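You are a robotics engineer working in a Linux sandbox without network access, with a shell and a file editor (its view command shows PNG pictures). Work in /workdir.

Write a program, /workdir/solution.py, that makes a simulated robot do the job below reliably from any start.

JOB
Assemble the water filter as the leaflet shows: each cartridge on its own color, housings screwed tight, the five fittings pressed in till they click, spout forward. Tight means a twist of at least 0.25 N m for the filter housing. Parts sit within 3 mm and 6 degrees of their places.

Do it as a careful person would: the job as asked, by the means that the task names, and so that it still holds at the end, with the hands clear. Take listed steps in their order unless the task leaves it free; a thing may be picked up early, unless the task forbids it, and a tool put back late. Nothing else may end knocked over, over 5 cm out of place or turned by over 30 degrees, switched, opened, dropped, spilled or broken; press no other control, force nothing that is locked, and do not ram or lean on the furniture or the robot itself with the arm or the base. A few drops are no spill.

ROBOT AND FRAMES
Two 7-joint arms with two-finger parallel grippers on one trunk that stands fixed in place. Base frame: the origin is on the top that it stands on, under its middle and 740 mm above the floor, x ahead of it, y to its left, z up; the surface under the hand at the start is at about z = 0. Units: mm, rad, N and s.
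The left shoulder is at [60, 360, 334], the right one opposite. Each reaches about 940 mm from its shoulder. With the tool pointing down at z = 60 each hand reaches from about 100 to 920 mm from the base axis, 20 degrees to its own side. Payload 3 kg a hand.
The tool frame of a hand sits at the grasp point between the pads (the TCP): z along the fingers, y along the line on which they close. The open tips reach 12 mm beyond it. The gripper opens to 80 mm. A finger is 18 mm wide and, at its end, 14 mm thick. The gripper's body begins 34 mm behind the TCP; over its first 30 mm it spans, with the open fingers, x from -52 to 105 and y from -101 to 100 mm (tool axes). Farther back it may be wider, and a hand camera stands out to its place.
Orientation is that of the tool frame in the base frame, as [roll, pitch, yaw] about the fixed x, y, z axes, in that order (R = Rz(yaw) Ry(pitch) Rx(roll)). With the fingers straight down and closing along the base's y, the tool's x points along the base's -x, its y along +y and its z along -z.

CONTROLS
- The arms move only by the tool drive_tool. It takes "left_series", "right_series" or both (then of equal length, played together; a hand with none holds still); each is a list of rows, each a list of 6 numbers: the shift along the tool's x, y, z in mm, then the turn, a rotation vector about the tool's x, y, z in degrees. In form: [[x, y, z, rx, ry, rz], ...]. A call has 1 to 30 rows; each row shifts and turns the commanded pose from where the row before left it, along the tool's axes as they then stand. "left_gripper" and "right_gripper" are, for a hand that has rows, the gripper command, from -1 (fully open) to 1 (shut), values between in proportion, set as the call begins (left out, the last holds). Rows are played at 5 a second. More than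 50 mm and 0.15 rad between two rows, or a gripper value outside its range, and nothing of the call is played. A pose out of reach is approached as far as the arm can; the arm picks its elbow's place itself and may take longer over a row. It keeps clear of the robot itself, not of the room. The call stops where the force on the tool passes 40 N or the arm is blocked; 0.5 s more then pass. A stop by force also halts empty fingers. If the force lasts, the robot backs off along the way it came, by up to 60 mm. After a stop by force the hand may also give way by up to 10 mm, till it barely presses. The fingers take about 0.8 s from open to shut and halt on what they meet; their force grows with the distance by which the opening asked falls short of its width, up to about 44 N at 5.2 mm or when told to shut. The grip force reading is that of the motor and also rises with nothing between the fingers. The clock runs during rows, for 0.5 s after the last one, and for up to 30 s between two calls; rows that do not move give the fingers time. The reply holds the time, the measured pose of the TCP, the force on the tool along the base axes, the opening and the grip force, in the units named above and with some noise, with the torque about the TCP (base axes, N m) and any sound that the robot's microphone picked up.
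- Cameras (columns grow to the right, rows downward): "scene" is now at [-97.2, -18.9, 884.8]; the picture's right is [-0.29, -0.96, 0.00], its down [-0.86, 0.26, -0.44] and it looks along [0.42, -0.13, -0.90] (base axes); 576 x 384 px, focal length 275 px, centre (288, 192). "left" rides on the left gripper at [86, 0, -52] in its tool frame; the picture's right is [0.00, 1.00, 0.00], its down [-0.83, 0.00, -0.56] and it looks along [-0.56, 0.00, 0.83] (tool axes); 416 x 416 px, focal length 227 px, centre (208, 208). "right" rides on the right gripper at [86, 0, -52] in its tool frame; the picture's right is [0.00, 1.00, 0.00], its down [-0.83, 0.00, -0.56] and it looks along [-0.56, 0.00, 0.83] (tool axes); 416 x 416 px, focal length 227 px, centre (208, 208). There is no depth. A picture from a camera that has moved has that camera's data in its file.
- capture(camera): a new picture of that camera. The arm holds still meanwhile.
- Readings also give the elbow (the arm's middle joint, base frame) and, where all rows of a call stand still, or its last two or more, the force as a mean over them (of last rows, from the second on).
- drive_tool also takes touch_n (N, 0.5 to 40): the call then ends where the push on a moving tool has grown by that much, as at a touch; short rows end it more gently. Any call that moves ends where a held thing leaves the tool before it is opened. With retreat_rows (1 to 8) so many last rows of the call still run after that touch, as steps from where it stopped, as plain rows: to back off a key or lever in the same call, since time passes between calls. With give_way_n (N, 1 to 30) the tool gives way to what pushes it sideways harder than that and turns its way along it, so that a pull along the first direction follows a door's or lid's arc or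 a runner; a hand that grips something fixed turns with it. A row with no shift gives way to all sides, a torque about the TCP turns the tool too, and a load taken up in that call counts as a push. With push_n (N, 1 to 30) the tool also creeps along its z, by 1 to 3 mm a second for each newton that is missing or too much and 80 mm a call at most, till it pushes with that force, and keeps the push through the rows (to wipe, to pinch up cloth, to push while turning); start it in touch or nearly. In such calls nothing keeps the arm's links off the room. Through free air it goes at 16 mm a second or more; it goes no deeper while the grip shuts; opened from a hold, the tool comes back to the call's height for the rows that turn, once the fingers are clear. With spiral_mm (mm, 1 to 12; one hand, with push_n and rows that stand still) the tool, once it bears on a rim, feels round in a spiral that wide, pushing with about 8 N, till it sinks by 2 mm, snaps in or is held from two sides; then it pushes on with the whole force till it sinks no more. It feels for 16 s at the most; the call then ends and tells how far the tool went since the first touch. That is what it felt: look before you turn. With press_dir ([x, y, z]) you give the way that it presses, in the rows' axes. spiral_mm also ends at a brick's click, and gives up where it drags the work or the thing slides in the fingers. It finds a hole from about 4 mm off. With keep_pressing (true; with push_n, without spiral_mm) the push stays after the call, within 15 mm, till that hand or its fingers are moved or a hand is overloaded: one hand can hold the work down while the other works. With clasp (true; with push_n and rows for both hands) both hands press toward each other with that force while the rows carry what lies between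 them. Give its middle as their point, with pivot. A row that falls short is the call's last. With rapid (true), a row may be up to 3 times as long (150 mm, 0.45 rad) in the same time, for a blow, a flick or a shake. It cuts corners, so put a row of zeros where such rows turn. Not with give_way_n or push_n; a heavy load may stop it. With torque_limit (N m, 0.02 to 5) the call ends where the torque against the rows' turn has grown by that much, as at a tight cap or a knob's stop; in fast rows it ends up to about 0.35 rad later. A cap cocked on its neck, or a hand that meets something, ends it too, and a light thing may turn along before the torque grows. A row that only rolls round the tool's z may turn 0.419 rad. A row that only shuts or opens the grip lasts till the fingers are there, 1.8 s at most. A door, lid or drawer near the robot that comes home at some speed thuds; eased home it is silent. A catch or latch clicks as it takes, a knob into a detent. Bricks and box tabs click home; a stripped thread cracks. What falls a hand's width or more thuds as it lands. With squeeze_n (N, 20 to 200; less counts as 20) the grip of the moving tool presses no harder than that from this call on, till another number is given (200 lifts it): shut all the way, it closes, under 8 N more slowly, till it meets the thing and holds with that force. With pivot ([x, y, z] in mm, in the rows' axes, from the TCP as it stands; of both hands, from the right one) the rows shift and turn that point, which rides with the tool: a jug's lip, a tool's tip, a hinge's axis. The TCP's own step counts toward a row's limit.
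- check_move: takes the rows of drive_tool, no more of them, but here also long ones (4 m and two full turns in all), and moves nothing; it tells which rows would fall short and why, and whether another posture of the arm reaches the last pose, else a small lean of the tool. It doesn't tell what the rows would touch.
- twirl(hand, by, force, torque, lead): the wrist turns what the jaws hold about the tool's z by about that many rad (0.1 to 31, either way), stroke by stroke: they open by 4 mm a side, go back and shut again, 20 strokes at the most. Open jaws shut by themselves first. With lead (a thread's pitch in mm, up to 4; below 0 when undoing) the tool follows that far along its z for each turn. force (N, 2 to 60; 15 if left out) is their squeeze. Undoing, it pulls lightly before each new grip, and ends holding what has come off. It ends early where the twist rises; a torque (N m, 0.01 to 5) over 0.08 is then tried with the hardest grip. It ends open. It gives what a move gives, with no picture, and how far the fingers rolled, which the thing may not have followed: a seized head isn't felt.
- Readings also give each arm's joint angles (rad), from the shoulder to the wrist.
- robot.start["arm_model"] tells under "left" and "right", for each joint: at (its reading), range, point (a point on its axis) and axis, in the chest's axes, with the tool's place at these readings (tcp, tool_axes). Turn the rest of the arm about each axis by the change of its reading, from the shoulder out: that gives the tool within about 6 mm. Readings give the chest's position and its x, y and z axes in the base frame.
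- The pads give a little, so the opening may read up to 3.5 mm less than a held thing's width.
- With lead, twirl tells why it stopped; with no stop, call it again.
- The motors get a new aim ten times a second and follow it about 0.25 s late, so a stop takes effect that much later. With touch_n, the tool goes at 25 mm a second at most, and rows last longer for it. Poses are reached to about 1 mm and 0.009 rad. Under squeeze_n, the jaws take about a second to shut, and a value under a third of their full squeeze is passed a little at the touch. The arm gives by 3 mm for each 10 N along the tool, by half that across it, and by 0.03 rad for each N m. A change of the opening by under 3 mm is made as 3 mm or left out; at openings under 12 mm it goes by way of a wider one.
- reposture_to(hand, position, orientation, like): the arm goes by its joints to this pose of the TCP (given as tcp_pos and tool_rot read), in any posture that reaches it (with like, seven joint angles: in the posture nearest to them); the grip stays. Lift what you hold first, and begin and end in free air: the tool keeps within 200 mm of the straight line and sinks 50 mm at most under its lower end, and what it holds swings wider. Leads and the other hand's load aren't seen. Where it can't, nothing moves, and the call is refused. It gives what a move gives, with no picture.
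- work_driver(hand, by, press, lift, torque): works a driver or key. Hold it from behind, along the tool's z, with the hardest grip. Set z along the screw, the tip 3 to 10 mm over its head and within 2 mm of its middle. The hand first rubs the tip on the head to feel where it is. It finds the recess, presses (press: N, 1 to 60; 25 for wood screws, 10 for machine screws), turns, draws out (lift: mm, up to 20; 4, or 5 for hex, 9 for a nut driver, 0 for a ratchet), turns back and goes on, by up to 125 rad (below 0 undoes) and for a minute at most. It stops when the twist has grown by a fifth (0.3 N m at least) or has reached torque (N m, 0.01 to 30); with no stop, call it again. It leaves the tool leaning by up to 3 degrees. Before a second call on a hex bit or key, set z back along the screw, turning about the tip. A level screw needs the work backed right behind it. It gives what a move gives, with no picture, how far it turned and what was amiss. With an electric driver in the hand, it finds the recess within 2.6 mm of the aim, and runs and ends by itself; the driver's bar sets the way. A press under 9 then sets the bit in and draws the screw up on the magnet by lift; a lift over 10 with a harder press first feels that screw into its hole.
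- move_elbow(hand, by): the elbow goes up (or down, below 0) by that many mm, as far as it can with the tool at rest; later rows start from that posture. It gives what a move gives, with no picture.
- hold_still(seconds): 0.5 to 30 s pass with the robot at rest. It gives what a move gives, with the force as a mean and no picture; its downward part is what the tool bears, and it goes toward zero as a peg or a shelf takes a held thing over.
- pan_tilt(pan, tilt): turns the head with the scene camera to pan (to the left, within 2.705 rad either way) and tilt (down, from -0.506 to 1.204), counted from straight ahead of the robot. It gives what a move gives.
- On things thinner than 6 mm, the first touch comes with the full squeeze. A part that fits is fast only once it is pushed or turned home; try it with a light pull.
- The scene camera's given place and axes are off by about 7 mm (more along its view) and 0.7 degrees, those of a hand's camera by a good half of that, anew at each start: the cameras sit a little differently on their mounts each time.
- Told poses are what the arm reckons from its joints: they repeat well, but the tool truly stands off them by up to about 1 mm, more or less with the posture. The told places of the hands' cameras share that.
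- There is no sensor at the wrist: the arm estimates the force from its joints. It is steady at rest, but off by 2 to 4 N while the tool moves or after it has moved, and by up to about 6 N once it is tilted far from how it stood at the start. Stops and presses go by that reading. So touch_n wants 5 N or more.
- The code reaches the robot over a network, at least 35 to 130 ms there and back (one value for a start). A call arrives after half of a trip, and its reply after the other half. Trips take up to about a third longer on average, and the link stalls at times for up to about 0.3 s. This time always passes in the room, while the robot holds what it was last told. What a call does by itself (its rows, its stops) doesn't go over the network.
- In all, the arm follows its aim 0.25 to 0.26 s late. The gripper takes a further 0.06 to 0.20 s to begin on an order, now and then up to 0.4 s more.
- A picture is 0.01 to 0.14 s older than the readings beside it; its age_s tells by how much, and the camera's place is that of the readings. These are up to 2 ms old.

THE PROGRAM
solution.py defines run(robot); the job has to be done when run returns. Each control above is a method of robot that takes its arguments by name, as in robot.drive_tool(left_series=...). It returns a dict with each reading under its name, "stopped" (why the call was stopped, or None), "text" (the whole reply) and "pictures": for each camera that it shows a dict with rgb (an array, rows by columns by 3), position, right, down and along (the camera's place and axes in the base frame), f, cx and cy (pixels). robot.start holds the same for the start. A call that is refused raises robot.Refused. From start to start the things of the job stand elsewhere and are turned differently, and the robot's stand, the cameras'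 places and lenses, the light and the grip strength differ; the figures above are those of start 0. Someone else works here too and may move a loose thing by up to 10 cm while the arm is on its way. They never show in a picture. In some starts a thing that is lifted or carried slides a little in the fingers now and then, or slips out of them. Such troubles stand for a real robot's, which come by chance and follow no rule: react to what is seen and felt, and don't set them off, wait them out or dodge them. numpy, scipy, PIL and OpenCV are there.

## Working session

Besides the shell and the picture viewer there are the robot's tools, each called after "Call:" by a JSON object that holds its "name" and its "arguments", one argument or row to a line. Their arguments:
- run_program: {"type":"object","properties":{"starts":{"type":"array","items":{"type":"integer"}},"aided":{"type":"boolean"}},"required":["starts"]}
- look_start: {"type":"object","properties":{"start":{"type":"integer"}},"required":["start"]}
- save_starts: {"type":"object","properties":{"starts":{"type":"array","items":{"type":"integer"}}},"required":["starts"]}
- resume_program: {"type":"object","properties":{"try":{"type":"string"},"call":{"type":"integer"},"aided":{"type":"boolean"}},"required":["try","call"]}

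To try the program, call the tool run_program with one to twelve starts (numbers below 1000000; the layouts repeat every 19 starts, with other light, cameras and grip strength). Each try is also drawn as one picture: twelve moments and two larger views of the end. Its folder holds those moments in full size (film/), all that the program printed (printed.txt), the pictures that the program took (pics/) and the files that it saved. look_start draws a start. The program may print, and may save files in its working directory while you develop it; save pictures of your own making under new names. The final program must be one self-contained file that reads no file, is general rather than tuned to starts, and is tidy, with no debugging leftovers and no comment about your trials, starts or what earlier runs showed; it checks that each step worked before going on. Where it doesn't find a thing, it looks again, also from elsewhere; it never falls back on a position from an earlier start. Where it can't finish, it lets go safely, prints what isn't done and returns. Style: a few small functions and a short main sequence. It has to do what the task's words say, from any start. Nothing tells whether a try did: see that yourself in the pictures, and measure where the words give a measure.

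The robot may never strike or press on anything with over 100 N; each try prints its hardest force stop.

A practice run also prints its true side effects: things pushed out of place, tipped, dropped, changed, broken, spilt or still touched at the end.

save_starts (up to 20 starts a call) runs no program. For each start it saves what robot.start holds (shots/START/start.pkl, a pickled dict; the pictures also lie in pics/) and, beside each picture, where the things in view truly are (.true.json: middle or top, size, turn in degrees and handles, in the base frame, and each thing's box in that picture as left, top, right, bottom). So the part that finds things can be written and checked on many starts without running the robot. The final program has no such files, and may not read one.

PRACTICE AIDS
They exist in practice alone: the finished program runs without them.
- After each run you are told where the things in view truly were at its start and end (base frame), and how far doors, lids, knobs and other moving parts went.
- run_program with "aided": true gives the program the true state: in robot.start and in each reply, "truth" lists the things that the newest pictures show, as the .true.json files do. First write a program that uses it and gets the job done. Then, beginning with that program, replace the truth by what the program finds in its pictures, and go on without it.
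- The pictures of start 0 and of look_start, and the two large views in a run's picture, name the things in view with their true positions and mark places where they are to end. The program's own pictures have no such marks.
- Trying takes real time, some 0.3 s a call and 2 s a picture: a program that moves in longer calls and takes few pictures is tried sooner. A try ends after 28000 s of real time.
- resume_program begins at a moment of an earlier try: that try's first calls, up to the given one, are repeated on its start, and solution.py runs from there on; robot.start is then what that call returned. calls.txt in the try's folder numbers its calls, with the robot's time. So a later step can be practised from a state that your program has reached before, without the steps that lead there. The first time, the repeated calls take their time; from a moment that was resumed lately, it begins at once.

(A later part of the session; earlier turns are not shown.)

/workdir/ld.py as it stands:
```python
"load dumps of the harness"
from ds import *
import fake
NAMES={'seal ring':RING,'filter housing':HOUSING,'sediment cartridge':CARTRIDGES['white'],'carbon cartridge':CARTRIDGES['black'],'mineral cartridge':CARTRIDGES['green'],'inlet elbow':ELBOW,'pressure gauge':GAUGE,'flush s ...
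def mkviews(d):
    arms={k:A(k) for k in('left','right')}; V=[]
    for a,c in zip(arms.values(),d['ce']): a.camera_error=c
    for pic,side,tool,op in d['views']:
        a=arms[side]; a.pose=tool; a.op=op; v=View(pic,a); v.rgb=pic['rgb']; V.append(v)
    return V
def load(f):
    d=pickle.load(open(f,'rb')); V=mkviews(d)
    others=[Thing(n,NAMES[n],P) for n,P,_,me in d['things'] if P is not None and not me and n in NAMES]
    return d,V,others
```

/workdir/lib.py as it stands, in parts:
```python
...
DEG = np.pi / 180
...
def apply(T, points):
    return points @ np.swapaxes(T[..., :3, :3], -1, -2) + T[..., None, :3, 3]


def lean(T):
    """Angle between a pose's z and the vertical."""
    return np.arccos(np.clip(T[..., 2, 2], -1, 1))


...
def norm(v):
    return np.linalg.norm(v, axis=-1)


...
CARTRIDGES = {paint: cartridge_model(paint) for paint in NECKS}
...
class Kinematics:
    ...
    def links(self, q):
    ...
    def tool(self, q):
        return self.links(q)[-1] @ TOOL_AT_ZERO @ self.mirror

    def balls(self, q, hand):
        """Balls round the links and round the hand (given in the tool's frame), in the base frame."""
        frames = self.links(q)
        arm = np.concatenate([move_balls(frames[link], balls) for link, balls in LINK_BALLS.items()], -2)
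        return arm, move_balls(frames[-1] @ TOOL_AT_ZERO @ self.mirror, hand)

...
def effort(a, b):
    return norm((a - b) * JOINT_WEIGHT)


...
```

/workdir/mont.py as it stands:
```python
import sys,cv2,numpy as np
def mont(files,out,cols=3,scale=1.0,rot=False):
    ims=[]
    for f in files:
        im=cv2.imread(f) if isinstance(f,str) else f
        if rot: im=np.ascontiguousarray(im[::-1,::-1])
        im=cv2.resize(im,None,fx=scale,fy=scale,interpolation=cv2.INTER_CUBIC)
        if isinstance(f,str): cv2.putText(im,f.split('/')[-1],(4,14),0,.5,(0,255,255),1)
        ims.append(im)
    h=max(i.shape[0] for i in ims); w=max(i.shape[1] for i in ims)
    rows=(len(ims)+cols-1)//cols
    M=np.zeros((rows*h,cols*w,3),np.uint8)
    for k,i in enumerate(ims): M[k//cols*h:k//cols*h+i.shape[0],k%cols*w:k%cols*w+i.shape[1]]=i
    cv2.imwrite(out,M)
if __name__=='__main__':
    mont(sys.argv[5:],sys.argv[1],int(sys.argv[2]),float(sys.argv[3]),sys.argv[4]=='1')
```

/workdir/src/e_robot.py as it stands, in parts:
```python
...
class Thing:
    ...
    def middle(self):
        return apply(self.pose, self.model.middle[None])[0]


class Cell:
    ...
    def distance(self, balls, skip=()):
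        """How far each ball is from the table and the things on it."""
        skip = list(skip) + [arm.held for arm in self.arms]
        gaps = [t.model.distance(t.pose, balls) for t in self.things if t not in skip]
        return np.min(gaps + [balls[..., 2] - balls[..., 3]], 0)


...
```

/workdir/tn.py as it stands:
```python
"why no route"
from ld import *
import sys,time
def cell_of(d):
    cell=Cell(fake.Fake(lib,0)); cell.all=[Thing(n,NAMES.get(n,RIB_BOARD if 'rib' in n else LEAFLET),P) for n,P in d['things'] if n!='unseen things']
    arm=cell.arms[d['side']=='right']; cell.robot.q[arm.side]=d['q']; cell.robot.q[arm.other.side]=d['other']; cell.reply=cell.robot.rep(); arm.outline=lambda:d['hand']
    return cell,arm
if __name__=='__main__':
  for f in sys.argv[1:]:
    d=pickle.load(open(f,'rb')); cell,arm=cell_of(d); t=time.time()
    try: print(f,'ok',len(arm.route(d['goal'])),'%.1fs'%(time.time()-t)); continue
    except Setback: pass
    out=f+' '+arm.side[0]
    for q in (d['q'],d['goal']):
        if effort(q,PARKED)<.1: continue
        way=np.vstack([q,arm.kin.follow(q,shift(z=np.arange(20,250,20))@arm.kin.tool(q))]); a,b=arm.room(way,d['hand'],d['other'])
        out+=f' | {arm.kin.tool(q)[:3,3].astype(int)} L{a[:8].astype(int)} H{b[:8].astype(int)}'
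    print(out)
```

```bash
cd /workdir && grep -v REFUSED runs/012_start11/out.txt | grep -n "" | sed -n '/MOVE filter spout/,$p' | grep -v survey | cut -c1-230 | head -90
```

```text
257:#797 t1886 MOVE filter spout: right tilt 60 w19/10 cost 1.5,0.3,2.3 rise 130,130 -> filter base [ 259. -157.   41.] lean 0
258: #800 refit filter spout 0.26>0.32 by [-0.8 -0.7  0. ] 0.0deg; at [ 298. -424.   75.] lean 2 hd 3 err [-1.6  0.   0.6] tilt 2 yaw 0
259:  #802 t1895 drive r [ 323.4 -430.9  148.6] F [0. 1. 1.] op 29.0 stopped in row 2: touch
260:  #802 SETBACK the hand met something on its way down
261:filter spout: the hand met something on its way down
265: #827 see filter spout 0.61 at [ 299. -423.   74.] lean 2 hd -0 err [-0.7  0.7 -0.2] tilt 2 yaw -1 
266:#827 t1938 MOVE filter spout: right tilt -15 w9/10 cost 0.1,3.5,2.7 rise 55,55 -> filter base [ 259. -156.   41.] lean 0
267: #830 refit filter spout 0.42>0.46 by [-1.7  0.4  0. ] 0.0deg; at [ 298. -423.   74.] lean 2 hd -0 err [-2.5  1.1 -0.2] tilt 2 yaw -1
268: #837 held filter spout 0.16>0.16 by [-0.9  0.  -5.9] 0.8deg; at [ 235. -156.  149.] lean 1 hd -0 err [-2.1  0.8 17.5] tilt 0 yaw 0
269: #837 held filter spout 0.16>0.14 by [0.2 3.2 0. ] 7.8deg; at [ 236. -153.  155.] lean 0 hd -8 err [-1.   4.  23.4] tilt 0 yaw 0
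270: #837 refit filter base 0.18>0.20 by [-0.6 -0.   0. ] 0.2deg; at [302. -48.  32.] lean 0 hd 0 err [-1.9  1.5 -0.5] tilt 0 yaw 0
271:  #839 t1960 drive r [ 257.5 -156.8  160. ] F [1. 0. 2.] op 8.4 stopped in row 2: touch
272:  #839 lowered 27.4 [-0.5 -0.1]
273:  #840 t1977 drive20 r [ 254.5 -153.2  158.2] F [ 2. -2. 10.] op 8.4 the right went: [-3.6, 3.6, -1.9]
274:  #840 SETBACK it did not go in
275: #843 held filter spout 0.09>0.09 by [-2.1  0.  -1.3] 3.1deg; at [ 298. -420.  127.] lean 1 hd -8 err [-5.1  4.7 21.1] tilt 5 yaw 1
276: #843 held filter spout 0.09>0.09 by [-0. -0. -0.] 0.0deg; at [ 300. -420.  128.] lean 2 hd -8 err [-3.1  4.7 22.4] tilt 5 yaw 1
277: #843 refit peg board 0.22>0.28 by [-0.9  1.2  0. ] 0.1deg; at [ 359. -337.   13.] lean 0 hd -0 err [-2.1  1.8 -0.2] tilt 0 yaw 0
278:  #845 t1984 drive r [ 320.1 -422.9  141.7] F [-1. -1.  2.] op 8.4 stopped in row 2: touch
279:  #845 lowered 36.0 [-0.1 -0.3]
280:  #846 t2001 drive8 r [ 319.3 -427.6  140.2] F [ 1. -0.  7.] op 8.4 the right went: [-1.0, -4.8, -1.5]
281:  #846 SETBACK it did not go in
282:  #847 t2002 drive r [ 318.4 -427.8  140.2] F [-2. -1. 11.] op 8.4 stopped in row 1: touch
283:  #847 lowered 140.2 [-0.9 -0.2]
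284:filter spout: it did not go in
288: #874 see filter spout 0.49 at [ 261. -406.   32.] lean 93 hd 62 err [ 0.  -0.5 -0.6] tilt 93 yaw 270 
289:#874 t2055 MOVE filter spout: right tilt -90 w19/10 cost 1.8,1.2,0.0 rise 40,40 -> None [369. 258.  20.] lean 90
290: #880 refit filter spout 0.36>0.46 by [-1.2  0.7  0. ] 0.0deg; at [ 260. -406.   32.] lean 93 hd 62 err [-1.2  0.2 -0.6] tilt 93 yaw 270
291: #889 held filter spout 0.07>0.14 by [-1.3 -0.  -2.1] 0.6deg; at [429. 281.  56.] lean 91 hd -90 err [ 0.5 -0.5 -1.8] tilt 90 yaw -6
292: #889 held filter spout 0.07>0.07 by [ 0.  -0.  -1.1] 2.6deg; at [430. 281.  57.] lean 90 hd -90 err [ 1.9 -0.5 -0.7] tilt 90 yaw -6
293:  #892 t2093 drive r [397.9 258.3  25.2] F [-0. -1.  1.] op 17.5 stopped in row 8: touch
294:  #892 lowered 7.5 [0.8 0.8]
295: #900 see filter spout 0.45 at [428. 283.  19.] lean 94 hd -90 err [-0.9  0.6  0.5] tilt 93 yaw 102 
296:#900 t2104 MOVE filter spout: right tilt -60 w19/10 cost 1.5,0.1,0.0 rise 40,40 -> None [369. 258.  20.] lean 90
297: #903 refit filter spout 0.32>0.36 by [0.6 0.4 0. ] 0.0deg; at [429. 283.  19.] lean 94 hd -90 err [-0.2  1.   0.5] tilt 93 yaw 102
298: #910 held filter spout 0.08>0.11 by [ 0.6 -0.  -0.2] 3.4deg; at [431. 281.  59.] lean 87 hd -90 err [-0.2 -0.2 -0.1] tilt 88 yaw 203
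299: #910 held filter spout 0.08>0.08 by [-0.  -0.  -0.3] 0.8deg; at [430. 281.  59.] lean 90 hd -90 err [-0.8 -0.2 -0.2] tilt 88 yaw 203
300:  #913 t2128 drive r [397.7 258.   27.4] F [ 3. -1.  2.] op 17.5 stopped in row 9: touch
301:  #913 lowered 6.9 [0.2 0.4]
302: #921 see filter spout 0.46 at [430. 282.  18.] lean 94 hd -90 err [-1.1  0.7  0.2] tilt 93 yaw 101 
303:#921 t2140 MOVE filter spout: right tilt -60 w19/10 cost 1.5,0.0,0.0 rise 40,40 -> None [369. 258.  20.] lean 90
304: #924 refit filter spout 0.32>0.36 by [0.7 0.3 0. ] 0.0deg; at [431. 282.  18.] lean 94 hd -90 err [-0.5  1.   0.2] tilt 93 yaw 101
305: #931 held filter spout 0.10>0.12 by [-0.5 -0.   1.7] 4.6deg; at [430. 281.  60.] lean 86 hd -90 err [-1.4  0.3  2.3] tilt 90 yaw 192
306: #931 held filter spout 0.10>0.11 by [-0.  -0.1 -1.9] 4.5deg; at [430. 281.  57.] lean 90 hd -90 err [-0.9  0.3 -1.3] tilt 90 yaw 192
307:  #934 t2162 drive r [398.5 257.1  27.6] F [ 2. -1.  2.] op 17.5 stopped in row 9: touch
308:  #934 lowered 7.0 [ 1.1 -0. ]
309: #942 see filter spout 0.44 at [430. 282.  18.] lean 93 hd -90 err [-1.3  0.3  0.2] tilt 93 yaw 101 
310:#942 t2175 MOVE filter spout: right tilt -60 w19/10 cost 1.5,0.0,0.0 rise 40,40 -> None [369. 258.  20.] lean 90
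311: #945 refit filter spout 0.33>0.35 by [0.6 0.3 0. ] 0.0deg; at [430. 283.  18.] lean 93 hd -90 err [-0.8  0.6  0.2] tilt 93 yaw 101
312: #952 held filter spout 0.08>0.09 by [ 0.3 -0.  -1.1] 1.3deg; at [431. 282.  59.] lean 89 hd -90 err [-0.4 -0.3  0.5] tilt 89 yaw 191
313: #952 held filter spout 0.08>0.08 by [-0.  -0.  -0.4] 0.9deg; at [430. 282.  59.] lean 90 hd -90 err [-0.7 -0.3  1.3] tilt 89 yaw 191
314:  #955 t2198 drive r [397.4 257.1  26.5] F [ 3. -1.  3.] op 17.5 stopped in row 8: touch
315:  #955 lowered 7.1 [ 0.3 -0.5]
316: #963 see filter spout 0.44 at [430. 281.  19.] lean 94 hd -90 err [-0.9  0.7  0.6] tilt 93 yaw 101 
317:#963 t2210 MOVE filter spout: right tilt -60 w19/10 cost 1.5,0.1,0.0 rise 40,40 -> None [369. 258.  20.] lean 90
318: #966 refit filter spout 0.34>0.35 by [0.2 0.2 0. ] 0.0deg; at [430. 281.  19.] lean 94 hd -90 err [-0.7  0.9  0.6] tilt 93 yaw 101
319: #973 held filter spout 0.11>0.13 by [0.3 0.  2.6] 5.9deg; at [430. 282.  62.] lean 84 hd -90 err [-1.5 -0.3  3.9] tilt 89 yaw 193
320: #973 held filter spout 0.11>0.10 by [ 0.  -0.  -0.5] 1.1deg; at [429. 282.  59.] lean 90 hd -90 err [-1.8 -0.3  0.9] tilt 89 yaw 193
321:  #976 t2233 drive r [398.3 257.9  26.9] F [ 1. -2.  2.] op 17.5 stopped in row 9: touch
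322:  #976 lowered 7.0 [0.1 0.3]
323: #984 see filter spout 0.46 at [430. 282.  18.] lean 94 hd -90 err [-1.   0.6  0.3] tilt 93 yaw 101 
324:#984 t2245 MOVE filter spout: right tilt -60 w19/10 cost 1.5,0.0,0.0 rise 40,40 -> None [369. 258.  20.] lean 90
325: #987 refit filter spout 0.31>0.36 by [0.6 0.4 0. ] 0.0deg; at [431. 282.  18.] lean 94 hd -90 err [-0.4  1.   0.3] tilt 93 yaw 101
326: #994 held filter spout 0.09>0.11 by [ 0.  -0.  -0.6] 1.4deg; at [430. 282.  58.] lean 89 hd -90 err [-0.3 -0.3 -0. ] tilt 89 yaw 202
327: #994 held filter spout 0.09>0.08 by [-0.  -0.  -0.7] 1.6deg; at [430. 282.  58.] lean 90 hd -90 err [-0.4 -0.3 -0.1] tilt 89 yaw 202
328:  #997 t2268 drive r [398.1 257.8  27.4] F [ 2. -1.  4.] op 17.5 stopped in row 8: touch
329:  #997 lowered 7.0 [0.3 0.3]
333: #1022 see filter spout 0.39 at [431. 282.  18.] lean 92 hd -90 err [-0.4 -0.4 -0.3] tilt 93 yaw 101 
334:#1022 t2313 MOVE filter spout: right tilt 60 w19/10 cost 1.5,0.7,2.3 rise 40,130 -> filter base [ 259. -157.   41.] lean 0
335: #1025 refit filter spout 0.12>0.24 by [-0.4  0.8  0. ] 0.0deg; at [430. 282.  18.] lean 92 hd -90 err [-0.8  0.3 -0.3] tilt 93 yaw 101
336: #1034 held filter spout 0.02>0.11 by [-0.   3.5 -8.2] 2.4deg; at [ 235. -153.  223.] lean 2 hd -0 err [ 0.1  4.9 -9.1] tilt 1 yaw 8
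337: #1034 held filter spout 0.02>0.03 by [ 0.1 -2.2 -0. ] 5.3deg; at [ 235. -159.  231.] lean 0 hd 5 err [ 0.2 -0.8 -0.9] tilt 1 yaw 8
338: #1034 refit filter base 0.11>0.11 by [-1. -1.  0.] 0.5deg; at [302. -50.  32.] lean 0 hd -0 err [-2.4  0.  -0.5] tilt 0 yaw 0
339:  #1037 t2345 drive r [ 256.9 -165.1   80.3] F [-0. -2. -4.] op 17.5 stopped in row 7: touch
340:  #1037 lowered 13.6 [0.9 0.4]
341:  #1038 t2349 drive20 r [ 258.9 -166.2   69. ] F [ 0. -1. -1.] op 17.5 the right went: [2.1, -1.1, -11.4] heard: snap stopped in row 8: sank/held
342: #1051 see filter spout 0.37 at [ 281. -177.  100.] lean 0 hd 12 err [ 0.9 -0.6 -2.2] tilt 0 yaw 13 
343:#1051 t2378 MOVE filter spout: left tilt 15 w9/10 cost 0.1,2.7,0.0 rise 100,55 -> filter base [ 259. -157.   41.] lean 0
344: #1054 refit filter spout 0.38>0.37 by [-1.2  0.3  0. ] 0.0deg; at [ 280. -176.  100.] lean 0 hd 12 err [-0.4 -0.3 -2.2] tilt 0 yaw 13
345:  #1059 t2393 drive l [ 302.3 -170.8  232.6] F [-1.  0. -0.] op 9.6 heard: pop
346: #1061 held filter spout 0.22>0.16 by [1.9 0.  2.1] 4.4deg; at [ 237. -157.  158.] lean 4 hd 0 err [1.7 0.2 0.4] tilt 0 yaw 0
347: #1061 held filter spout 0.22>0.27 by [ 0.  -0.5  0. ] 1.1deg; at [ 235. -157.  156.] lean 0 hd 1 err [-0.2 -0.3 -1.7] tilt 0 yaw 0
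348: #1061 refit filter base 0.02>0.04 by [4.  0.1 0. ] 2.6deg; at [307. -49.  32.] lean 0 hd -3 err [-18.4   7.1  -0.5] tilt 0 yaw 10
349:  #1061 SETBACK the filter base is not where it was
350: #1063 held filter spout 0.30>0.36 by [-0.3 -0.1  4.2] 2.9deg; at [ 280. -177.  204.] lean 3 hd 14 err [-0.5 -0.3  2.8] tilt 0 yaw 13
351: #1063 held filter spout 0.30>0.30 by [-0.   0.1  0. ] 0.2deg; at [ 281. -177.  200.] lean 0 hd 13 err [-0.3 -0.2 -1.5] tilt 0 yaw 13
352:  #1065 t2402 drive l [ 304.  -172.2  145.5] F [-1.  1.  2.] op 9.6 stopped in row 4: touch
353:  #1065 lowered 18.9 [-0.2 -0.7]
354:  #1065 SETBACK something is in the way where it is to go
355:  #1067 t2403 drive l [ 304.5 -172.1  145.3] F [-0. -1.  1.] op 9.6 stopped in row 1: touch
```

```bash
cd /workdir && grep -v REFUSED runs/012_start13/out.txt | sed -n '/MOVE filter spout/,$p' | grep -v survey | cut -c1-230 | head -40; ls runs/012_start13/v*.jpg | tail -8; python3 mont.py v/m.png 3 0.6 0 runs/012_start11/v0830.jpg runs/012_start11/v0837.jpg runs/012_start11/v0843.jpg runs/012_start11/v1061.jpg runs/012_start11/v1034.jpg runs/012_start11/v1063.jpg
```

```text
#793 t1840 MOVE filter spout: left tilt 0 w9/10 cost 0.0,0.0,0.0 rise 55,55 -> filter base [258. -59.  41.] lean 0
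 #796 refit filter spout 0.27>0.36 by [-2.1 -0.5  0. ] 0.0deg; at [ 293. -342.   74.] lean 1 hd 1 err [-1.2 -1.5 -0.2] tilt 2 yaw 0
 #803 held filter spout 0.24>0.22 by [-0.2 -0.  -1.1] 1.7deg; at [234. -59. 155.] lean 2 hd -0 err [-1.8 -0.8 -2.5] tilt 1 yaw -1
 #803 held filter spout 0.24>0.26 by [ 0.   0.1 -0. ] 0.2deg; at [234. -59. 157.] lean 0 hd -0 err [-1.6 -0.7 -1.4] tilt 1 yaw -1
 #803 refit filter base 0.19>0.20 by [-0.7 -0.   0. ] 0.1deg; at [301.  49.  32.] lean 0 hd -0 err [ 0.2 -0.2 -0.5] tilt 0 yaw 0
  #806 t1860 drive l [257.  -60.  145.7] F [-2. -2.  1.] op 9.6 stopped in row 8: touch
  #806 lowered 13.7 [ 0.1 -0.9]
  #807 t1865 drive20 l [255.7 -58.6 134. ] F [-2. -1.  1.] op 9.6 the left went: [-1.7, 1.0, -12.1] heard: snap stopped in row 8: sank/held
 #815 see filter spout 0.64 at [233. -59. 101.] lean 0 hd -2 err [-0.  -0.7 -0.9] tilt 0 yaw -1 
The water filter is assembled.
END t1888 real 2160 cpu 294
runs/012_start13/v0787.jpg
runs/012_start13/v0791.jpg
runs/012_start13/v0793.jpg
runs/012_start13/v0796.jpg
runs/012_start13/v0803.jpg
runs/012_start13/v0811.jpg
runs/012_start13/v0813.jpg
runs/012_start13/v0815.jpg
```

View /workdir/v/m.png

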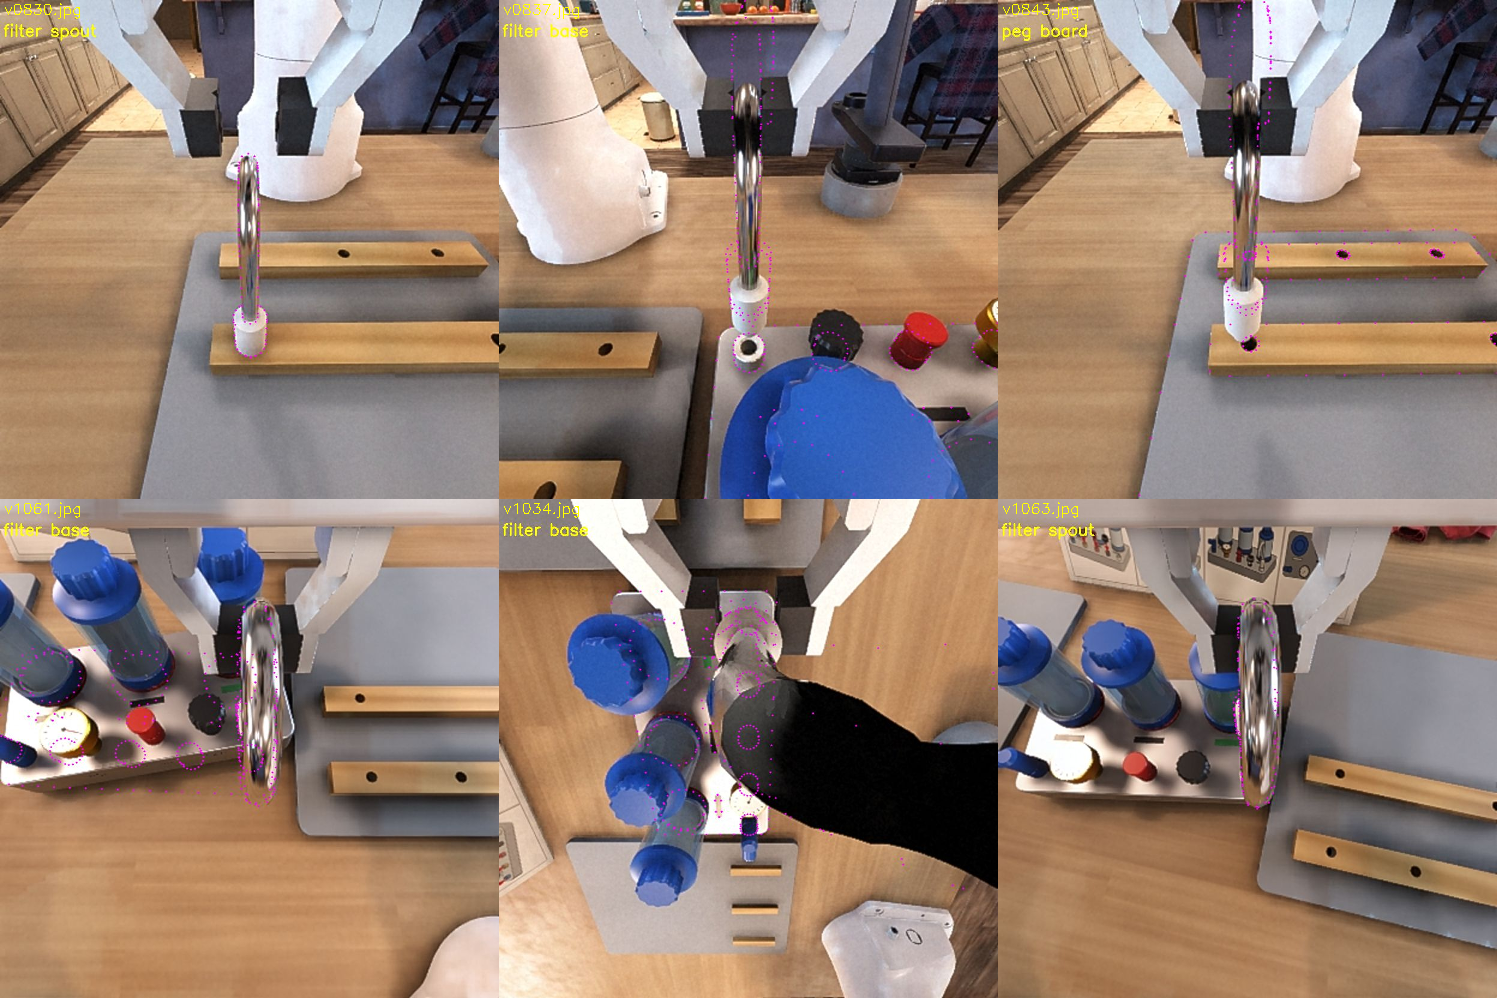

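```bash
cd /workdir && cat > th.py <<'EOF'
"in-hand offsets from the dumps"
from ld import *
import sys,glob
for run in sorted(glob.glob(f'runs/{sys.argv[1]}_start*')):
    out=''
    for f in sorted(glob.glob(run+'/h*.pkl')):
        d=pickle.load(open(f,'rb')); m=NAMES[d['name']]; mid=apply(d['pose'],m.middle[None])[0]
        c=[t for t in d['truth'] if t['name']==d['name']]
        if not c: out+=f" {d['name'][-4:]}?"; continue
        t=min(c,key=lambda t:norm(mid-t['centre'])); e=np.array(t['centre'])-mid; tool=d['views'][0][2]
        dl=t['tilt']-lean(d['pose'])/DEG
        if m in CARTRIDGES.values(): dl=min(abs(dl),abs(180-t['tilt']-lean(d['pose'])/DEG))
        big=norm(e)>3.5 or abs(dl)>4
        out+=f" {d['name'].split()[-1][:3]}"+(f"#{f[-8:-4]}{(e@tool[:3,:3]).round().astype(int)}z{e[2]:.0f},{dl:.0f}°" if big else '')
    print(run[5:],out)
EOF
python3 th.py 012; for s in 1 4 11 17; do grep -v REFUSED runs/012_start$s/out.txt | grep -B4 -A6 "SETBACK it slipped" | cut -c1-200; echo; done
```

```text
012_start1  rin rin rin car car car hou hou hou hou hou hou gau#0420[-2  0  3]z-4,-0° sto sto kno
012_start11  rin rin rin car car car hou hou hou hou hou hou sto#0536[-2 -1  1]z-3,5° kno elb elb elb#0679[ 3  0 -2]z4,1° elb elb gau spo#0837[ 7  1 22]z-23,-0° spo#0843[ 8  5 21]z-22,3° spo spo spo spo spo spo spo spo spo
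012_start13  rin rin rin car car car hou hou#0263[-3  1 -1]z1,-0° hou hou hou hou gau kno elb elb elb sto sto spo
012_start17  rin rin rin car car car hou hou hou hou hou hou
012_start4  rin rin
012_start8 
 #94 see seal ring 0.79 at [246. 494.  20.] lean 0 err [ 0.7  0.1 -0.5] tilt 0 
#94 t208 MOVE seal ring: left tilt 0 w5/7 cost 0.0,1.3,2.6 rise 55,55 -> filter base [335.  65.  57.] lean 0
 #97 refit seal ring 0.61>0.84 by [0.4 0.9 0. ] 0.0deg; at [246. 495.  20.] lean 0 err [ 1.1  1.1 -0.5] tilt 0
  #102 t226 drive l [267.5 511.8  86.5] F [ 0. -0. -2.] op 0.0 stopped in row 4: the held thing left the tool
  #102 SETBACK it slipped out of the fingers
seal ring: it slipped out of the fingers
 #119 survey filter base 0.55 [305. 151.  32.] lean 0 
 #119 survey peg board 0.41 [ 355. -155.   13.] lean 0 
 #119 survey filter housing 0.63 [ 518. -128.   38.] lean 90 
 #119 survey filter housing 0.69 [415.  36.  28.] lean 90 
 #119 survey filter housing 0.61 [ 441. -313.   34.] lean 99 

 #60 see seal ring 0.84 at [246. 349.  20.] lean 0 err [-0.8  1.7 -0.5] tilt 0 
#60 t133 MOVE seal ring: right tilt 0 w5/7 cost 0.0,0.7,2.6 rise 55,55 -> filter base [335.  50.  57.] lean 0
 #63 refit seal ring 0.81>0.81 by [0.  0.2 0. ] 0.0deg; at [246. 349.  20.] lean 0 err [-0.7  1.9 -0.5] tilt 0
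  #69 t153 repos r [298.9 369.1 175.9] F [-1. -2. -1.] op 0.0 heard: thud stopped: the held thing left the tool
  #69 SETBACK it slipped out of the fingers
seal ring: it slipped out of the fingers
 #77 see seal ring 0.81 at [248. 438.  20.] lean 0 err [-0.8  0.3 -0.5] tilt 0 
#77 t169 MOVE seal ring: left tilt 0 w5/7 cost 0.0,1.9,2.6 rise 55,55 -> filter base [334. -36.  57.] lean 0
 #80 refit seal ring 0.78>0.78 by [ 0.4 -0.1  0. ] 0.0deg; at [249. 438.  20.] lean 0 err [-0.4  0.3 -0.5] tilt 0
 #89 held seal ring 0.41>0.61 by [-0.   0.1 -0.8] 0.6deg; at [334. -36. 114.] lean 1 err [-1.2 -1.  -0.4] tilt 0
 #89 refit filter base 0.43>0.45 by [0.1 0.1 0. ] 0.1deg; at [305.  50.  32.] lean 0 hd -0 err [-0.3  0.1 -0.5] tilt 0 yaw 0

 #87 see seal ring 0.87 at [253. 355.  20.] lean 0 err [-2.1  0.9 -0.5] tilt 0 
#87 t176 MOVE seal ring: right tilt 15 w5/7 cost 1.6,0.1,2.5 rise 55,55 -> filter base [ 334. -135.   57.] lean 0
 #90 refit seal ring 0.80>0.80 by [ 0.1 -0.1  0. ] 0.0deg; at [253. 355.  20.] lean 0 err [-2.   0.8 -0.5] tilt 0
  #96 t196 repos r [256.4 356.  109. ] F [-1.  0. -3.] op 0.0 stopped: the held thing left the tool
  #96 SETBACK it slipped out of the fingers
seal ring: it slipped out of the fingers
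 #111 survey filter base 0.57 [303. -49.  32.] lean 0 
 #111 survey peg board 0.39 [ 360. -338.   13.] lean 0 
 #111 survey filter housing 0.56 [ 431. -416.   38.] lean 90 
 #111 survey filter housing 0.55 [ 376. -244.   62.] lean 0 
 #111 survey filter housing 0.54 [ 431. -416.   38.] lean 90 

 #346 see filter housing 0.79 at [ 331. -232.   96.] lean 0 err [-1.3 -0.5 -0.3] tilt 0 
#346 t896 MOVE filter housing: left tilt 0 w35/10 cost 0.0,0.0,0.0 rise 115,100 -> filter base [ 336. -237.   50.] lean 0
 #349 refit filter housing 0.53>0.58 by [-0.2  1.   0. ] 0.0deg; at [ 331. -231.   96.] lean 0 err [-1.5  0.5 -0.3] tilt 0
  #354 t915 drive l [ 330.4 -231.8  265.7] F [-0. -0.  1.] op 0.0 heard: thud stopped in row 8: the held thing left the tool
  #354 SETBACK it slipped out of the fingers
filter housing: it slipped out of the fingers
 #369 survey filter base 0.00  
 #369 survey peg board 0.35 [ 355. -457.   13.] lean 0 
 #369 survey filter housing 0.25 [ 353. -312.   52.] lean 0 
 #369 survey inlet elbow 0.67 [ 167. -599.    9.] lean 90 
 #369 survey pressure gauge 0.75 [ 173. -464.   14.] lean 55 
```

```bash
cd /workdir && grep -v REFUSED runs/012_start4/out.txt | sed -n '/SETBACK it slipped/,$p' | grep -v "survey [^s]" | cut -c1-200 | head -60; ls runs/012_start4/ | tr '\n' ' ' | cut -c1-1500
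```

```text
  #69 SETBACK it slipped out of the fingers
seal ring: it slipped out of the fingers
 #77 see seal ring 0.81 at [248. 438.  20.] lean 0 err [-0.8  0.3 -0.5] tilt 0 
#77 t169 MOVE seal ring: left tilt 0 w5/7 cost 0.0,1.9,2.6 rise 55,55 -> filter base [334. -36.  57.] lean 0
 #80 refit seal ring 0.78>0.78 by [ 0.4 -0.1  0. ] 0.0deg; at [249. 438.  20.] lean 0 err [-0.4  0.3 -0.5] tilt 0
 #89 held seal ring 0.41>0.61 by [-0.   0.1 -0.8] 0.6deg; at [334. -36. 114.] lean 1 err [-1.2 -1.  -0.4] tilt 0
 #89 refit filter base 0.43>0.45 by [0.1 0.1 0. ] 0.1deg; at [305.  50.  32.] lean 0 hd -0 err [-0.3  0.1 -0.5] tilt 0 yaw 0
  #92 t200 drive l [360.5 -28.4  67.3] F [-1.  1.  2.] op 4.8 stopped in row 9: touch
  #92 lowered 4.3 [-0.1  0.3]
 #98 see seal ring 0.60 at [334. -37.  41.] lean 0 err [ 0.2  0.1 -0.8] tilt 0 
 #112 survey sediment cartridge 0.58 [490. 319.  49.] lean 0 
 #112 survey seal ring 0.05 [383. 532.   3.] lean 0 
 #126 survey seal ring 0.19 [ 817. -339.    3.] lean 0 
  #126 SETBACK it was not found
seal ring: it was not found
 #140 survey sediment cartridge 0.57 [490. 319.  49.] lean 0 
 #140 survey seal ring 0.15 [ 152. -458.    2.] lean 0 
 #154 survey seal ring 0.20 [ 812. -337.    3.] lean 0 
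  #154 SETBACK it was not found
seal ring: it was not found
 #168 survey sediment cartridge 0.56 [490. 319.  49.] lean 0 
 #168 survey seal ring 0.13 [384. 530.   3.] lean 0 
 #182 survey seal ring 0.20 [ 819. -340.    3.] lean 0 
  #182 SETBACK it was not found
seal ring: it was not found
 #196 survey sediment cartridge 0.57 [490. 319.  49.] lean 0 
 #196 survey seal ring 0.12 [384. 529.   3.] lean 0 
 #210 survey seal ring 0.19 [ 818. -339.    3.] lean 0 
  #210 SETBACK it was not found
seal ring: it was not found
 #224 survey sediment cartridge 0.57 [490. 319.  49.] lean 0 
 #224 survey seal ring 0.12 [383. 528.   3.] lean 0 
 #238 survey seal ring 0.22 [ 776. -238.    3.] lean 0 
 #245 see seal ring 0.17 at [ 758. -235.    5.] lean 5 err [ 424.4 -197.6  -36.9] tilt 0 
  #245 SETBACK it was not found
seal ring: it was not found
 #260 survey sediment cartridge 0.57 [490. 319.  49.] lean 0 
 #260 survey seal ring 0.11 [385. 532.   3.] lean 0 
  #260 SETBACK a step of the leaflet could not be finished
Stopped: a step of the leaflet could not be finished
Not done: seal ring, sediment cartridge, carbon cartridge, mineral cartridge, filter housing, filter housing, filter housing, inlet elbow, pressure gauge, flush stopper, tap knob, filter spout
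END t544 real 640 cpu 186
b0015.pkl b0037.pkl b0056.pkl b0060.pkl b0077.pkl b0098.pkl b0112.pkl b0140.pkl b0168.pkl b0196.pkl b0224.pkl b0245.pkl b0260.pkl calls.txt film film.png h0047.pkl h0089.pkl moves.pkl out.txt p0037.pkl p0060.pkl p0077.pkl pics printed.txt r0040.pkl r0047.pkl r0063.pkl r0080.pkl r0089.pkl solution.py v0003.jpg v0005.jpg v0007.jpg v0011.jpg v0013.jpg v0015.jpg v0035.jpg v0037.jpg v0040.jpg v0047.jpg v0054.jpg v0056.jpg v0058.jpg v0060.jpg v0063.jpg v0072.jpg v0077.jpg v0080.jpg v0089.jpg v0096.jpg v0098.jpg v0100.jpg v0102.jpg v0104.jpg v0108.jpg v0110.jpg v0112.jpg v0128.jpg v0130.jpg v0132.jpg v0136.jpg v0138.jpg v0140.jpg v0156.jpg v0158.jpg v0160.jpg v0164.jpg v0166.jpg v0168.jpg v0184.jpg v0186.jpg v0188.jpg v0192.jpg v0194.jpg v0196.jpg v0212.jpg v0214.jpg v0216.jpg v0220.jpg v0222.jpg v0224.jpg v0242.jpg v0245.jpg v0248.jpg v0250.jpg v0252.jpg v0256.jpg v0258.jpg v0260.jpg 
```

```bash
cd /workdir && python3 mont.py v/m.png 2 0.8 0 runs/012_start4/v0100.jpg runs/012_start4/v0102.jpg runs/012_start4/v0104.jpg runs/012_start4/v0072.jpg; python3 - <<'EOF'
import pickle
d=pickle.load(open('/workdir/runs/012_start4/b0112.pkl','rb'))
for t in d['truth']: print(t)
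d=pickle.load(open('/workdir/runs/012_start4/b0077.pkl','rb'))
for t in d['truth']: print(t)
EOF
```

```text
{'name': 'seal ring', 'centre': [334.0, -37.0, 42.0], 'size': [59.0, 58.0, 5.0], 'yaw': -97.0, 'tilt': 0, 'foot_top_z': [39.0, 44.0]}
{'name': 'sediment cartridge', 'centre': [490.0, 319.0, 49.0], 'size': [38.0, 38.0, 78.0], 'yaw': 23.0, 'tilt': 0, 'foot_top_z': [10.0, 88.0]}
{'name': 'seal ring', 'centre': [378.0, 503.0, 30.0], 'size': [59.0, 58.0, 5.0], 'yaw': -171.0, 'tilt': 90, 'foot_top_z': [-5.0, 64.0]}
{'name': 'carbon cartridge', 'centre': [427.0, 152.0, 39.0], 'size': [38.0, 38.0, 78.0], 'yaw': -134.0, 'tilt': 0, 'foot_top_z': [0.0, 78.0]}
{'name': 'seal ring', 'centre': [335.0, 136.0, 42.0], 'size': [59.0, 58.0, 5.0], 'yaw': 166.0, 'tilt': 0, 'foot_top_z': [39.0, 44.0]}
{'name': 'mineral cartridge', 'centre': [367.0, 546.0, 18.0], 'size': [38.0, 38.0, 78.0], 'yaw': -2.0, 'tilt': 90, 'foot_top_z': [-5.0, 42.0]}
{'name': 'filter housing', 'centre': [444.0, -3.0, 29.0], 'size': [57.0, 57.0, 105.0], 'yaw': -9.0, 'tilt': 90, 'foot_top_z': [0.0, 57.0]}
{'name': 'filter housing', 'centre': [415.0, -233.0, 39.0], 'size': [57.0, 57.0, 105.0], 'yaw': 0.0, 'tilt': 90, 'foot_top_z': [6.0, 72.0]}
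{'name': 'filter housing', 'centre': [483.0, -389.0, 38.0], 'size': [57.0, 57.0, 105.0], 'yaw': -54.0, 'tilt': 89, 'foot_top_z': [4.0, 72.0]}
{'name': 'inlet elbow', 'centre': [152.0, -212.0, 9.0], 'size': [34.0, 18.0, 41.0], 'yaw': -4.0, 'tilt': 90, 'foot_top_z': [-1.0, 18.0]}
{'name': 'pressure gauge', 'centre': [158.0, -167.0, 18.0], 'size': [38.0, 38.0, 35.0], 'yaw': -127.0, 'tilt': 180, 'foot_top_z': [0.0, 35.0]}
{'name': 'flush stopper', 'centre': [172.0, -445.0, 10.0], 'size': [22.0, 22.0, 32.0], 'yaw': -176.0, 'tilt': 82, 'foot_top_z': [-8.0, 27.0]}
{'name': 'tap knob', 'centre': [371.0, -310.0, 26.0], 'size': [30.0, 30.0, 32.0], 'yaw': 133.0, 'tilt': 0, 'foot_top_z': [10.0, 42.0]}
{'name': 'filter spout', 'centre': [294.0, -340.0, 74.0], 'size': [19.0, 66.0, 122.0], 'yaw': -90.0, 'tilt': 2, 'foot_top_z': [12.0, 136.0]}
{'name': 'seal ring', 'centre': [249.0, 438.0, 21.0], 'size': [59.0, 58.0, 5.0], 'yaw': -92.0, 'tilt': 0, 'foot_top_z': [18.0, 23.0]}
{'name': 'sediment cartridge', 'centre': [490.0, 319.0, 49.0], 'size': [38.0, 38.0, 78.0], 'yaw': 23.0, 'tilt': 0, 'foot_top_z': [10.0, 88.0]}
{'name': 'seal ring', 'centre': [378.0, 503.0, 30.0], 'size': [59.0, 58.0, 5.0], 'yaw': -171.0, 'tilt': 90, 'foot_top_z': [-5.0, 64.0]}
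{'name': 'carbon cartridge', 'centre': [427.0, 152.0, 39.0], 'size': [38.0, 38.0, 78.0], 'yaw': -134.0, 'tilt': 0, 'foot_top_z': [0.0, 78.0]}
{'name': 'seal ring', 'centre': [335.0, 136.0, 42.0], 'size': [59.0, 58.0, 5.0], 'yaw': 167.0, 'tilt': 0, 'foot_top_z': [39.0, 44.0]}
{'name': 'mineral cartridge', 'centre': [367.0, 546.0, 18.0], 'size': [38.0, 38.0, 78.0], 'yaw': -2.0, 'tilt': 90, 'foot_top_z': [-5.0, 42.0]}
{'name': 'filter housing', 'centre': [444.0, -3.0, 29.0], 'size': [57.0, 57.0, 105.0], 'yaw': -9.0, 'tilt': 90, 'foot_top_z': [0.0, 57.0]}
{'name': 'filter housing', 'centre': [415.0, -233.0, 39.0], 'size': [57.0, 57.0, 105.0], 'yaw': 0.0, 'tilt': 90, 'foot_top_z': [6.0, 72.0]}
{'name': 'filter housing', 'centre': [483.0, -389.0, 38.0], 'size': [57.0, 57.0, 105.0], 'yaw': -54.0, 'tilt': 89, 'foot_top_z': [4.0, 72.0]}
{'name': 'inlet elbow', 'centre': [152.0, -212.0, 9.0], 'size': [34.0, 18.0, 41.0], 'yaw': -4.0, 'tilt': 90, 'foot_top_z': [-1.0, 18.0]}
{'name': 'pressure gauge', 'centre': [158.0, -167.0, 18.0], 'size': [38.0, 38.0, 35.0], 'yaw': -127.0, 'tilt': 180, 'foot_top_z': [0.0, 35.0]}
{'name': 'tap knob', 'centre': [371.0, -310.0, 26.0], 'size': [30.0, 30.0, 32.0], 'yaw': 133.0, 'tilt': 0, 'foot_top_z': [10.0, 42.0]}
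{'name': 'filter spout', 'centre': [294.0, -340.0, 74.0], 'size': [19.0, 66.0, 122.0], 'yaw': -90.0, 'tilt': 2, 'foot_top_z': [12.0, 136.0]}
{'name': 'gray rib board', 'centre': [352.0, 346.0, 9.0], 'size': [280.0, 330.0, 18.0], 'yaw': -91.0, 'tilt': 0, 'foot_top_z': [0.0, 18.0]}
{'name': 'filter base', 'centre': [305.0, 50.0, 32.0], 'size': [260.0, 136.0, 63.0], 'yaw': -90.0, 'tilt': 0, 'foot_top_z': [0.0, 63.0]}
```

View /workdir/v/m.png

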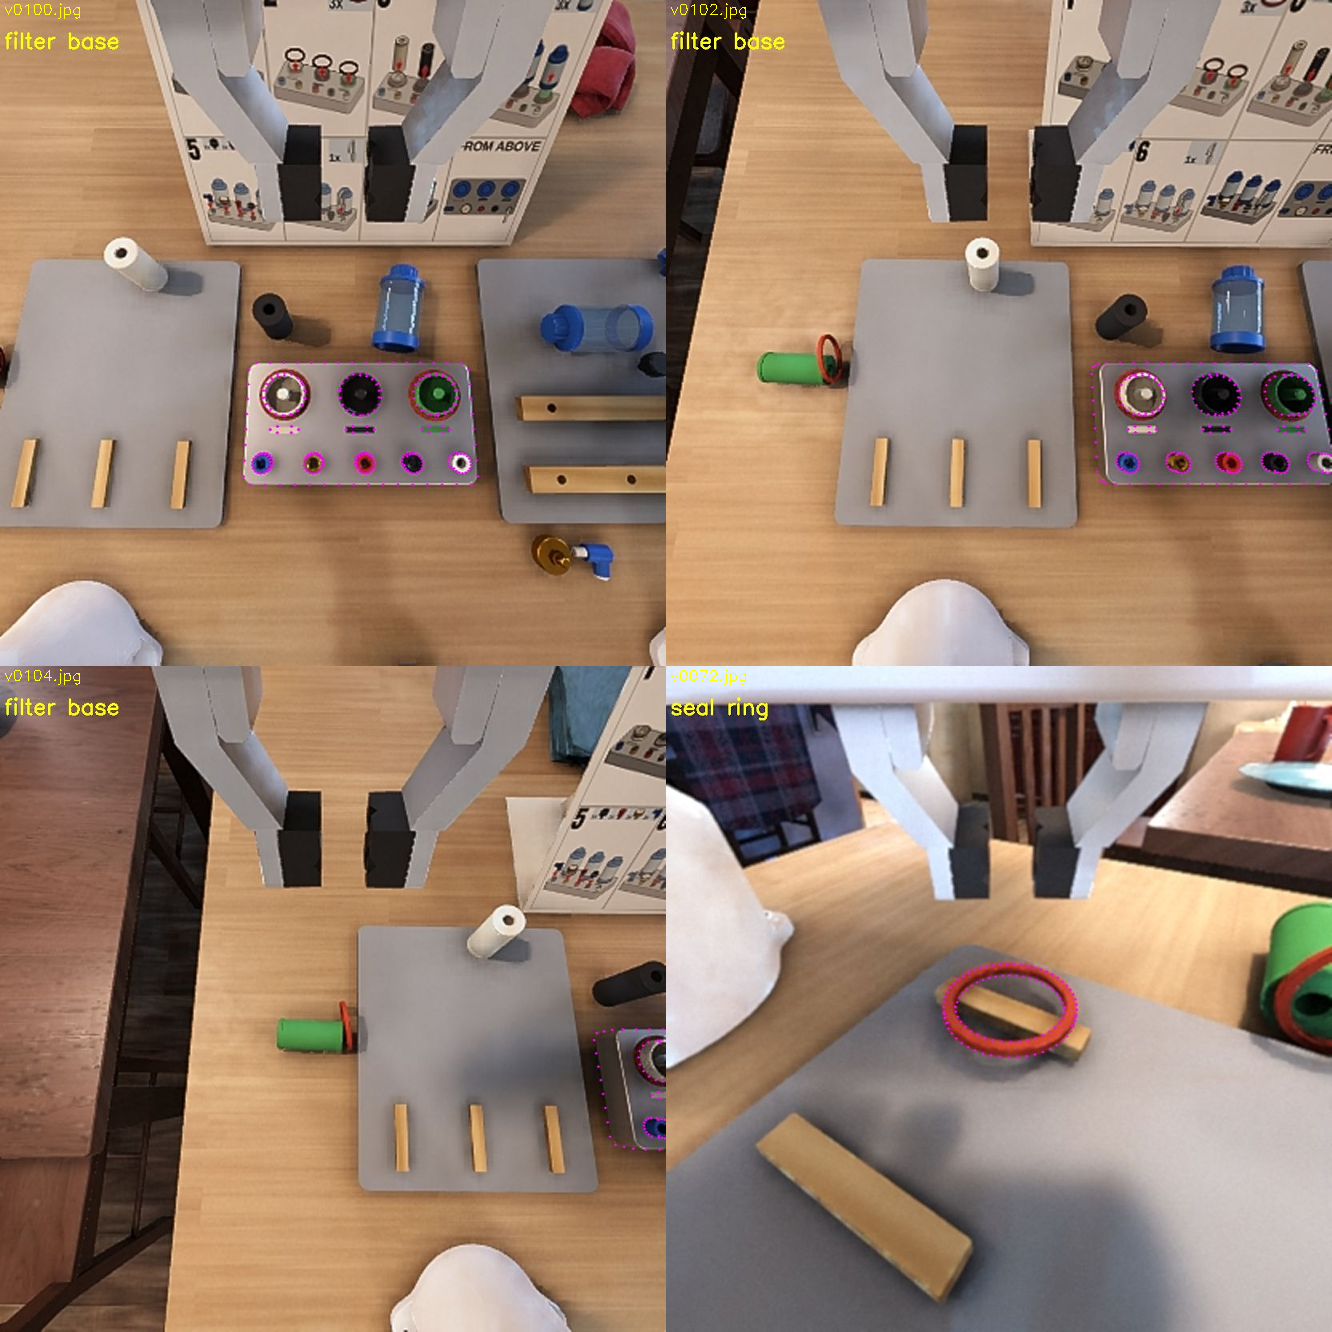

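```bash
cd /workdir && cat > tm.py <<'EOF'
"gaps along logged moves: tm.py run from to"
from tn import *
L=pickle.load(open(f'runs/{sys.argv[1]}/moves.pkl','rb'))
for d in L:
    if not int(sys.argv[2])<=d['n']<=int(sys.argv[3]): continue
    cell,arm=cell_of(d); way=np.linspace(d['q'],d['goal'],31); links,hand=arm.kin.balls(way,d['hand']); A=np.concatenate([links[:,3:],hand],1)
    g=sorted((round(t.model.distance(t.pose,A,200).min()),t.name) for t in cell.things)[:3]
    print(d['n'],d['side'][0],d['held'],arm.kin.tool(way[[0,15,-1]])[:,:3,3].round().tolist(),'eff %.1f'%effort(d['q'],d['goal']),g,'REFUSED' if d['got'] is None else 'err %.2f dt %.1f'%(np.abs(d['got']-d['goal']).max(),d['dt']),(d['goal']-d['q']).round(1))
EOF
python3 tm.py 012_start4 56 72; grep "mineral" runs/012_start4/out.txt | head -3; grep -n "^4 \|^4:" v/all.txt | head -3 | cut -c1-400; python3 - <<'EOF'
import pickle
for f in ('b0056','b0060','r0063'):
  d=pickle.load(open(f'/workdir/runs/012_start4/{f}.pkl','rb'))
  print([(t['centre'],t['tilt']) for t in d['truth'] if 'mineral' in t['name']])
EOF
```

```text
57 r None [[348.0, 114.0, 118.0], [316.0, 228.0, 111.0], [260.0, 326.0, 97.0]] eff 0.9 [(39, 'filter base'), (51, 'carbon cartridge'), (53, 'pole')] err 0.02 dt 2.3 [ 0.3  0.4 -0.  -0.6 -0.2  0.1  0.5]
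59 r None [[260.0, 325.0, 96.0], [262.0, 361.0, 93.0], [270.0, 361.0, 97.0]] eff 1.3 [(38, 'pole'), (54, 'pedestal'), (56, 'seal ring')] err 0.03 dt 3.0 [ 0.   0.4 -0.  -0.8 -0.2  0.8 -1.4]
62 r None [[271.0, 361.0, 97.0], [282.0, 350.0, 88.0], [268.0, 333.0, 86.0]] eff 0.8 [(42, 'pole'), (43, 'pedestal'), (50, 'seal ring')] err 0.00 dt 1.8 [-0.1 -0.3  0.1  0.6 -0.3 -0.5 -0.2]
69 r seal ring [[267.0, 333.0, 85.0], [284.0, 353.0, 128.0], [299.0, 369.0, 174.0]] eff 0.1 [(22, 'rib board'), (42, 'pedestal'), (45, 'seal ring')] err 0.02 dt 2.1 [-0.  -0.1  0.  -0.1 -0.  -0.   0.1]
71 r None [[300.0, 369.0, 176.0], [280.0, 395.0, 137.0], [261.0, 416.0, 97.0]] eff 1.0 [(35, 'pedestal'), (60, 'seal ring'), (61, 'pole')] err 0.01 dt 3.4 [ 0.   0.3  0.  -0.2  0.2 -0.1  1.8]
 #33 survey mineral cartridge 0.80 [367. 546.  19.] lean 90 
 #112 survey mineral cartridge 0.74 [367. 546.  19.] lean 90 
 #140 survey mineral cartridge 0.75 [367. 546.  19.] lean 90 
[([367.0, 546.0, 18.0], 90)]
[([367.0, 546.0, 18.0], 90)]
[([367.0, 546.0, 18.0], 90)]
```

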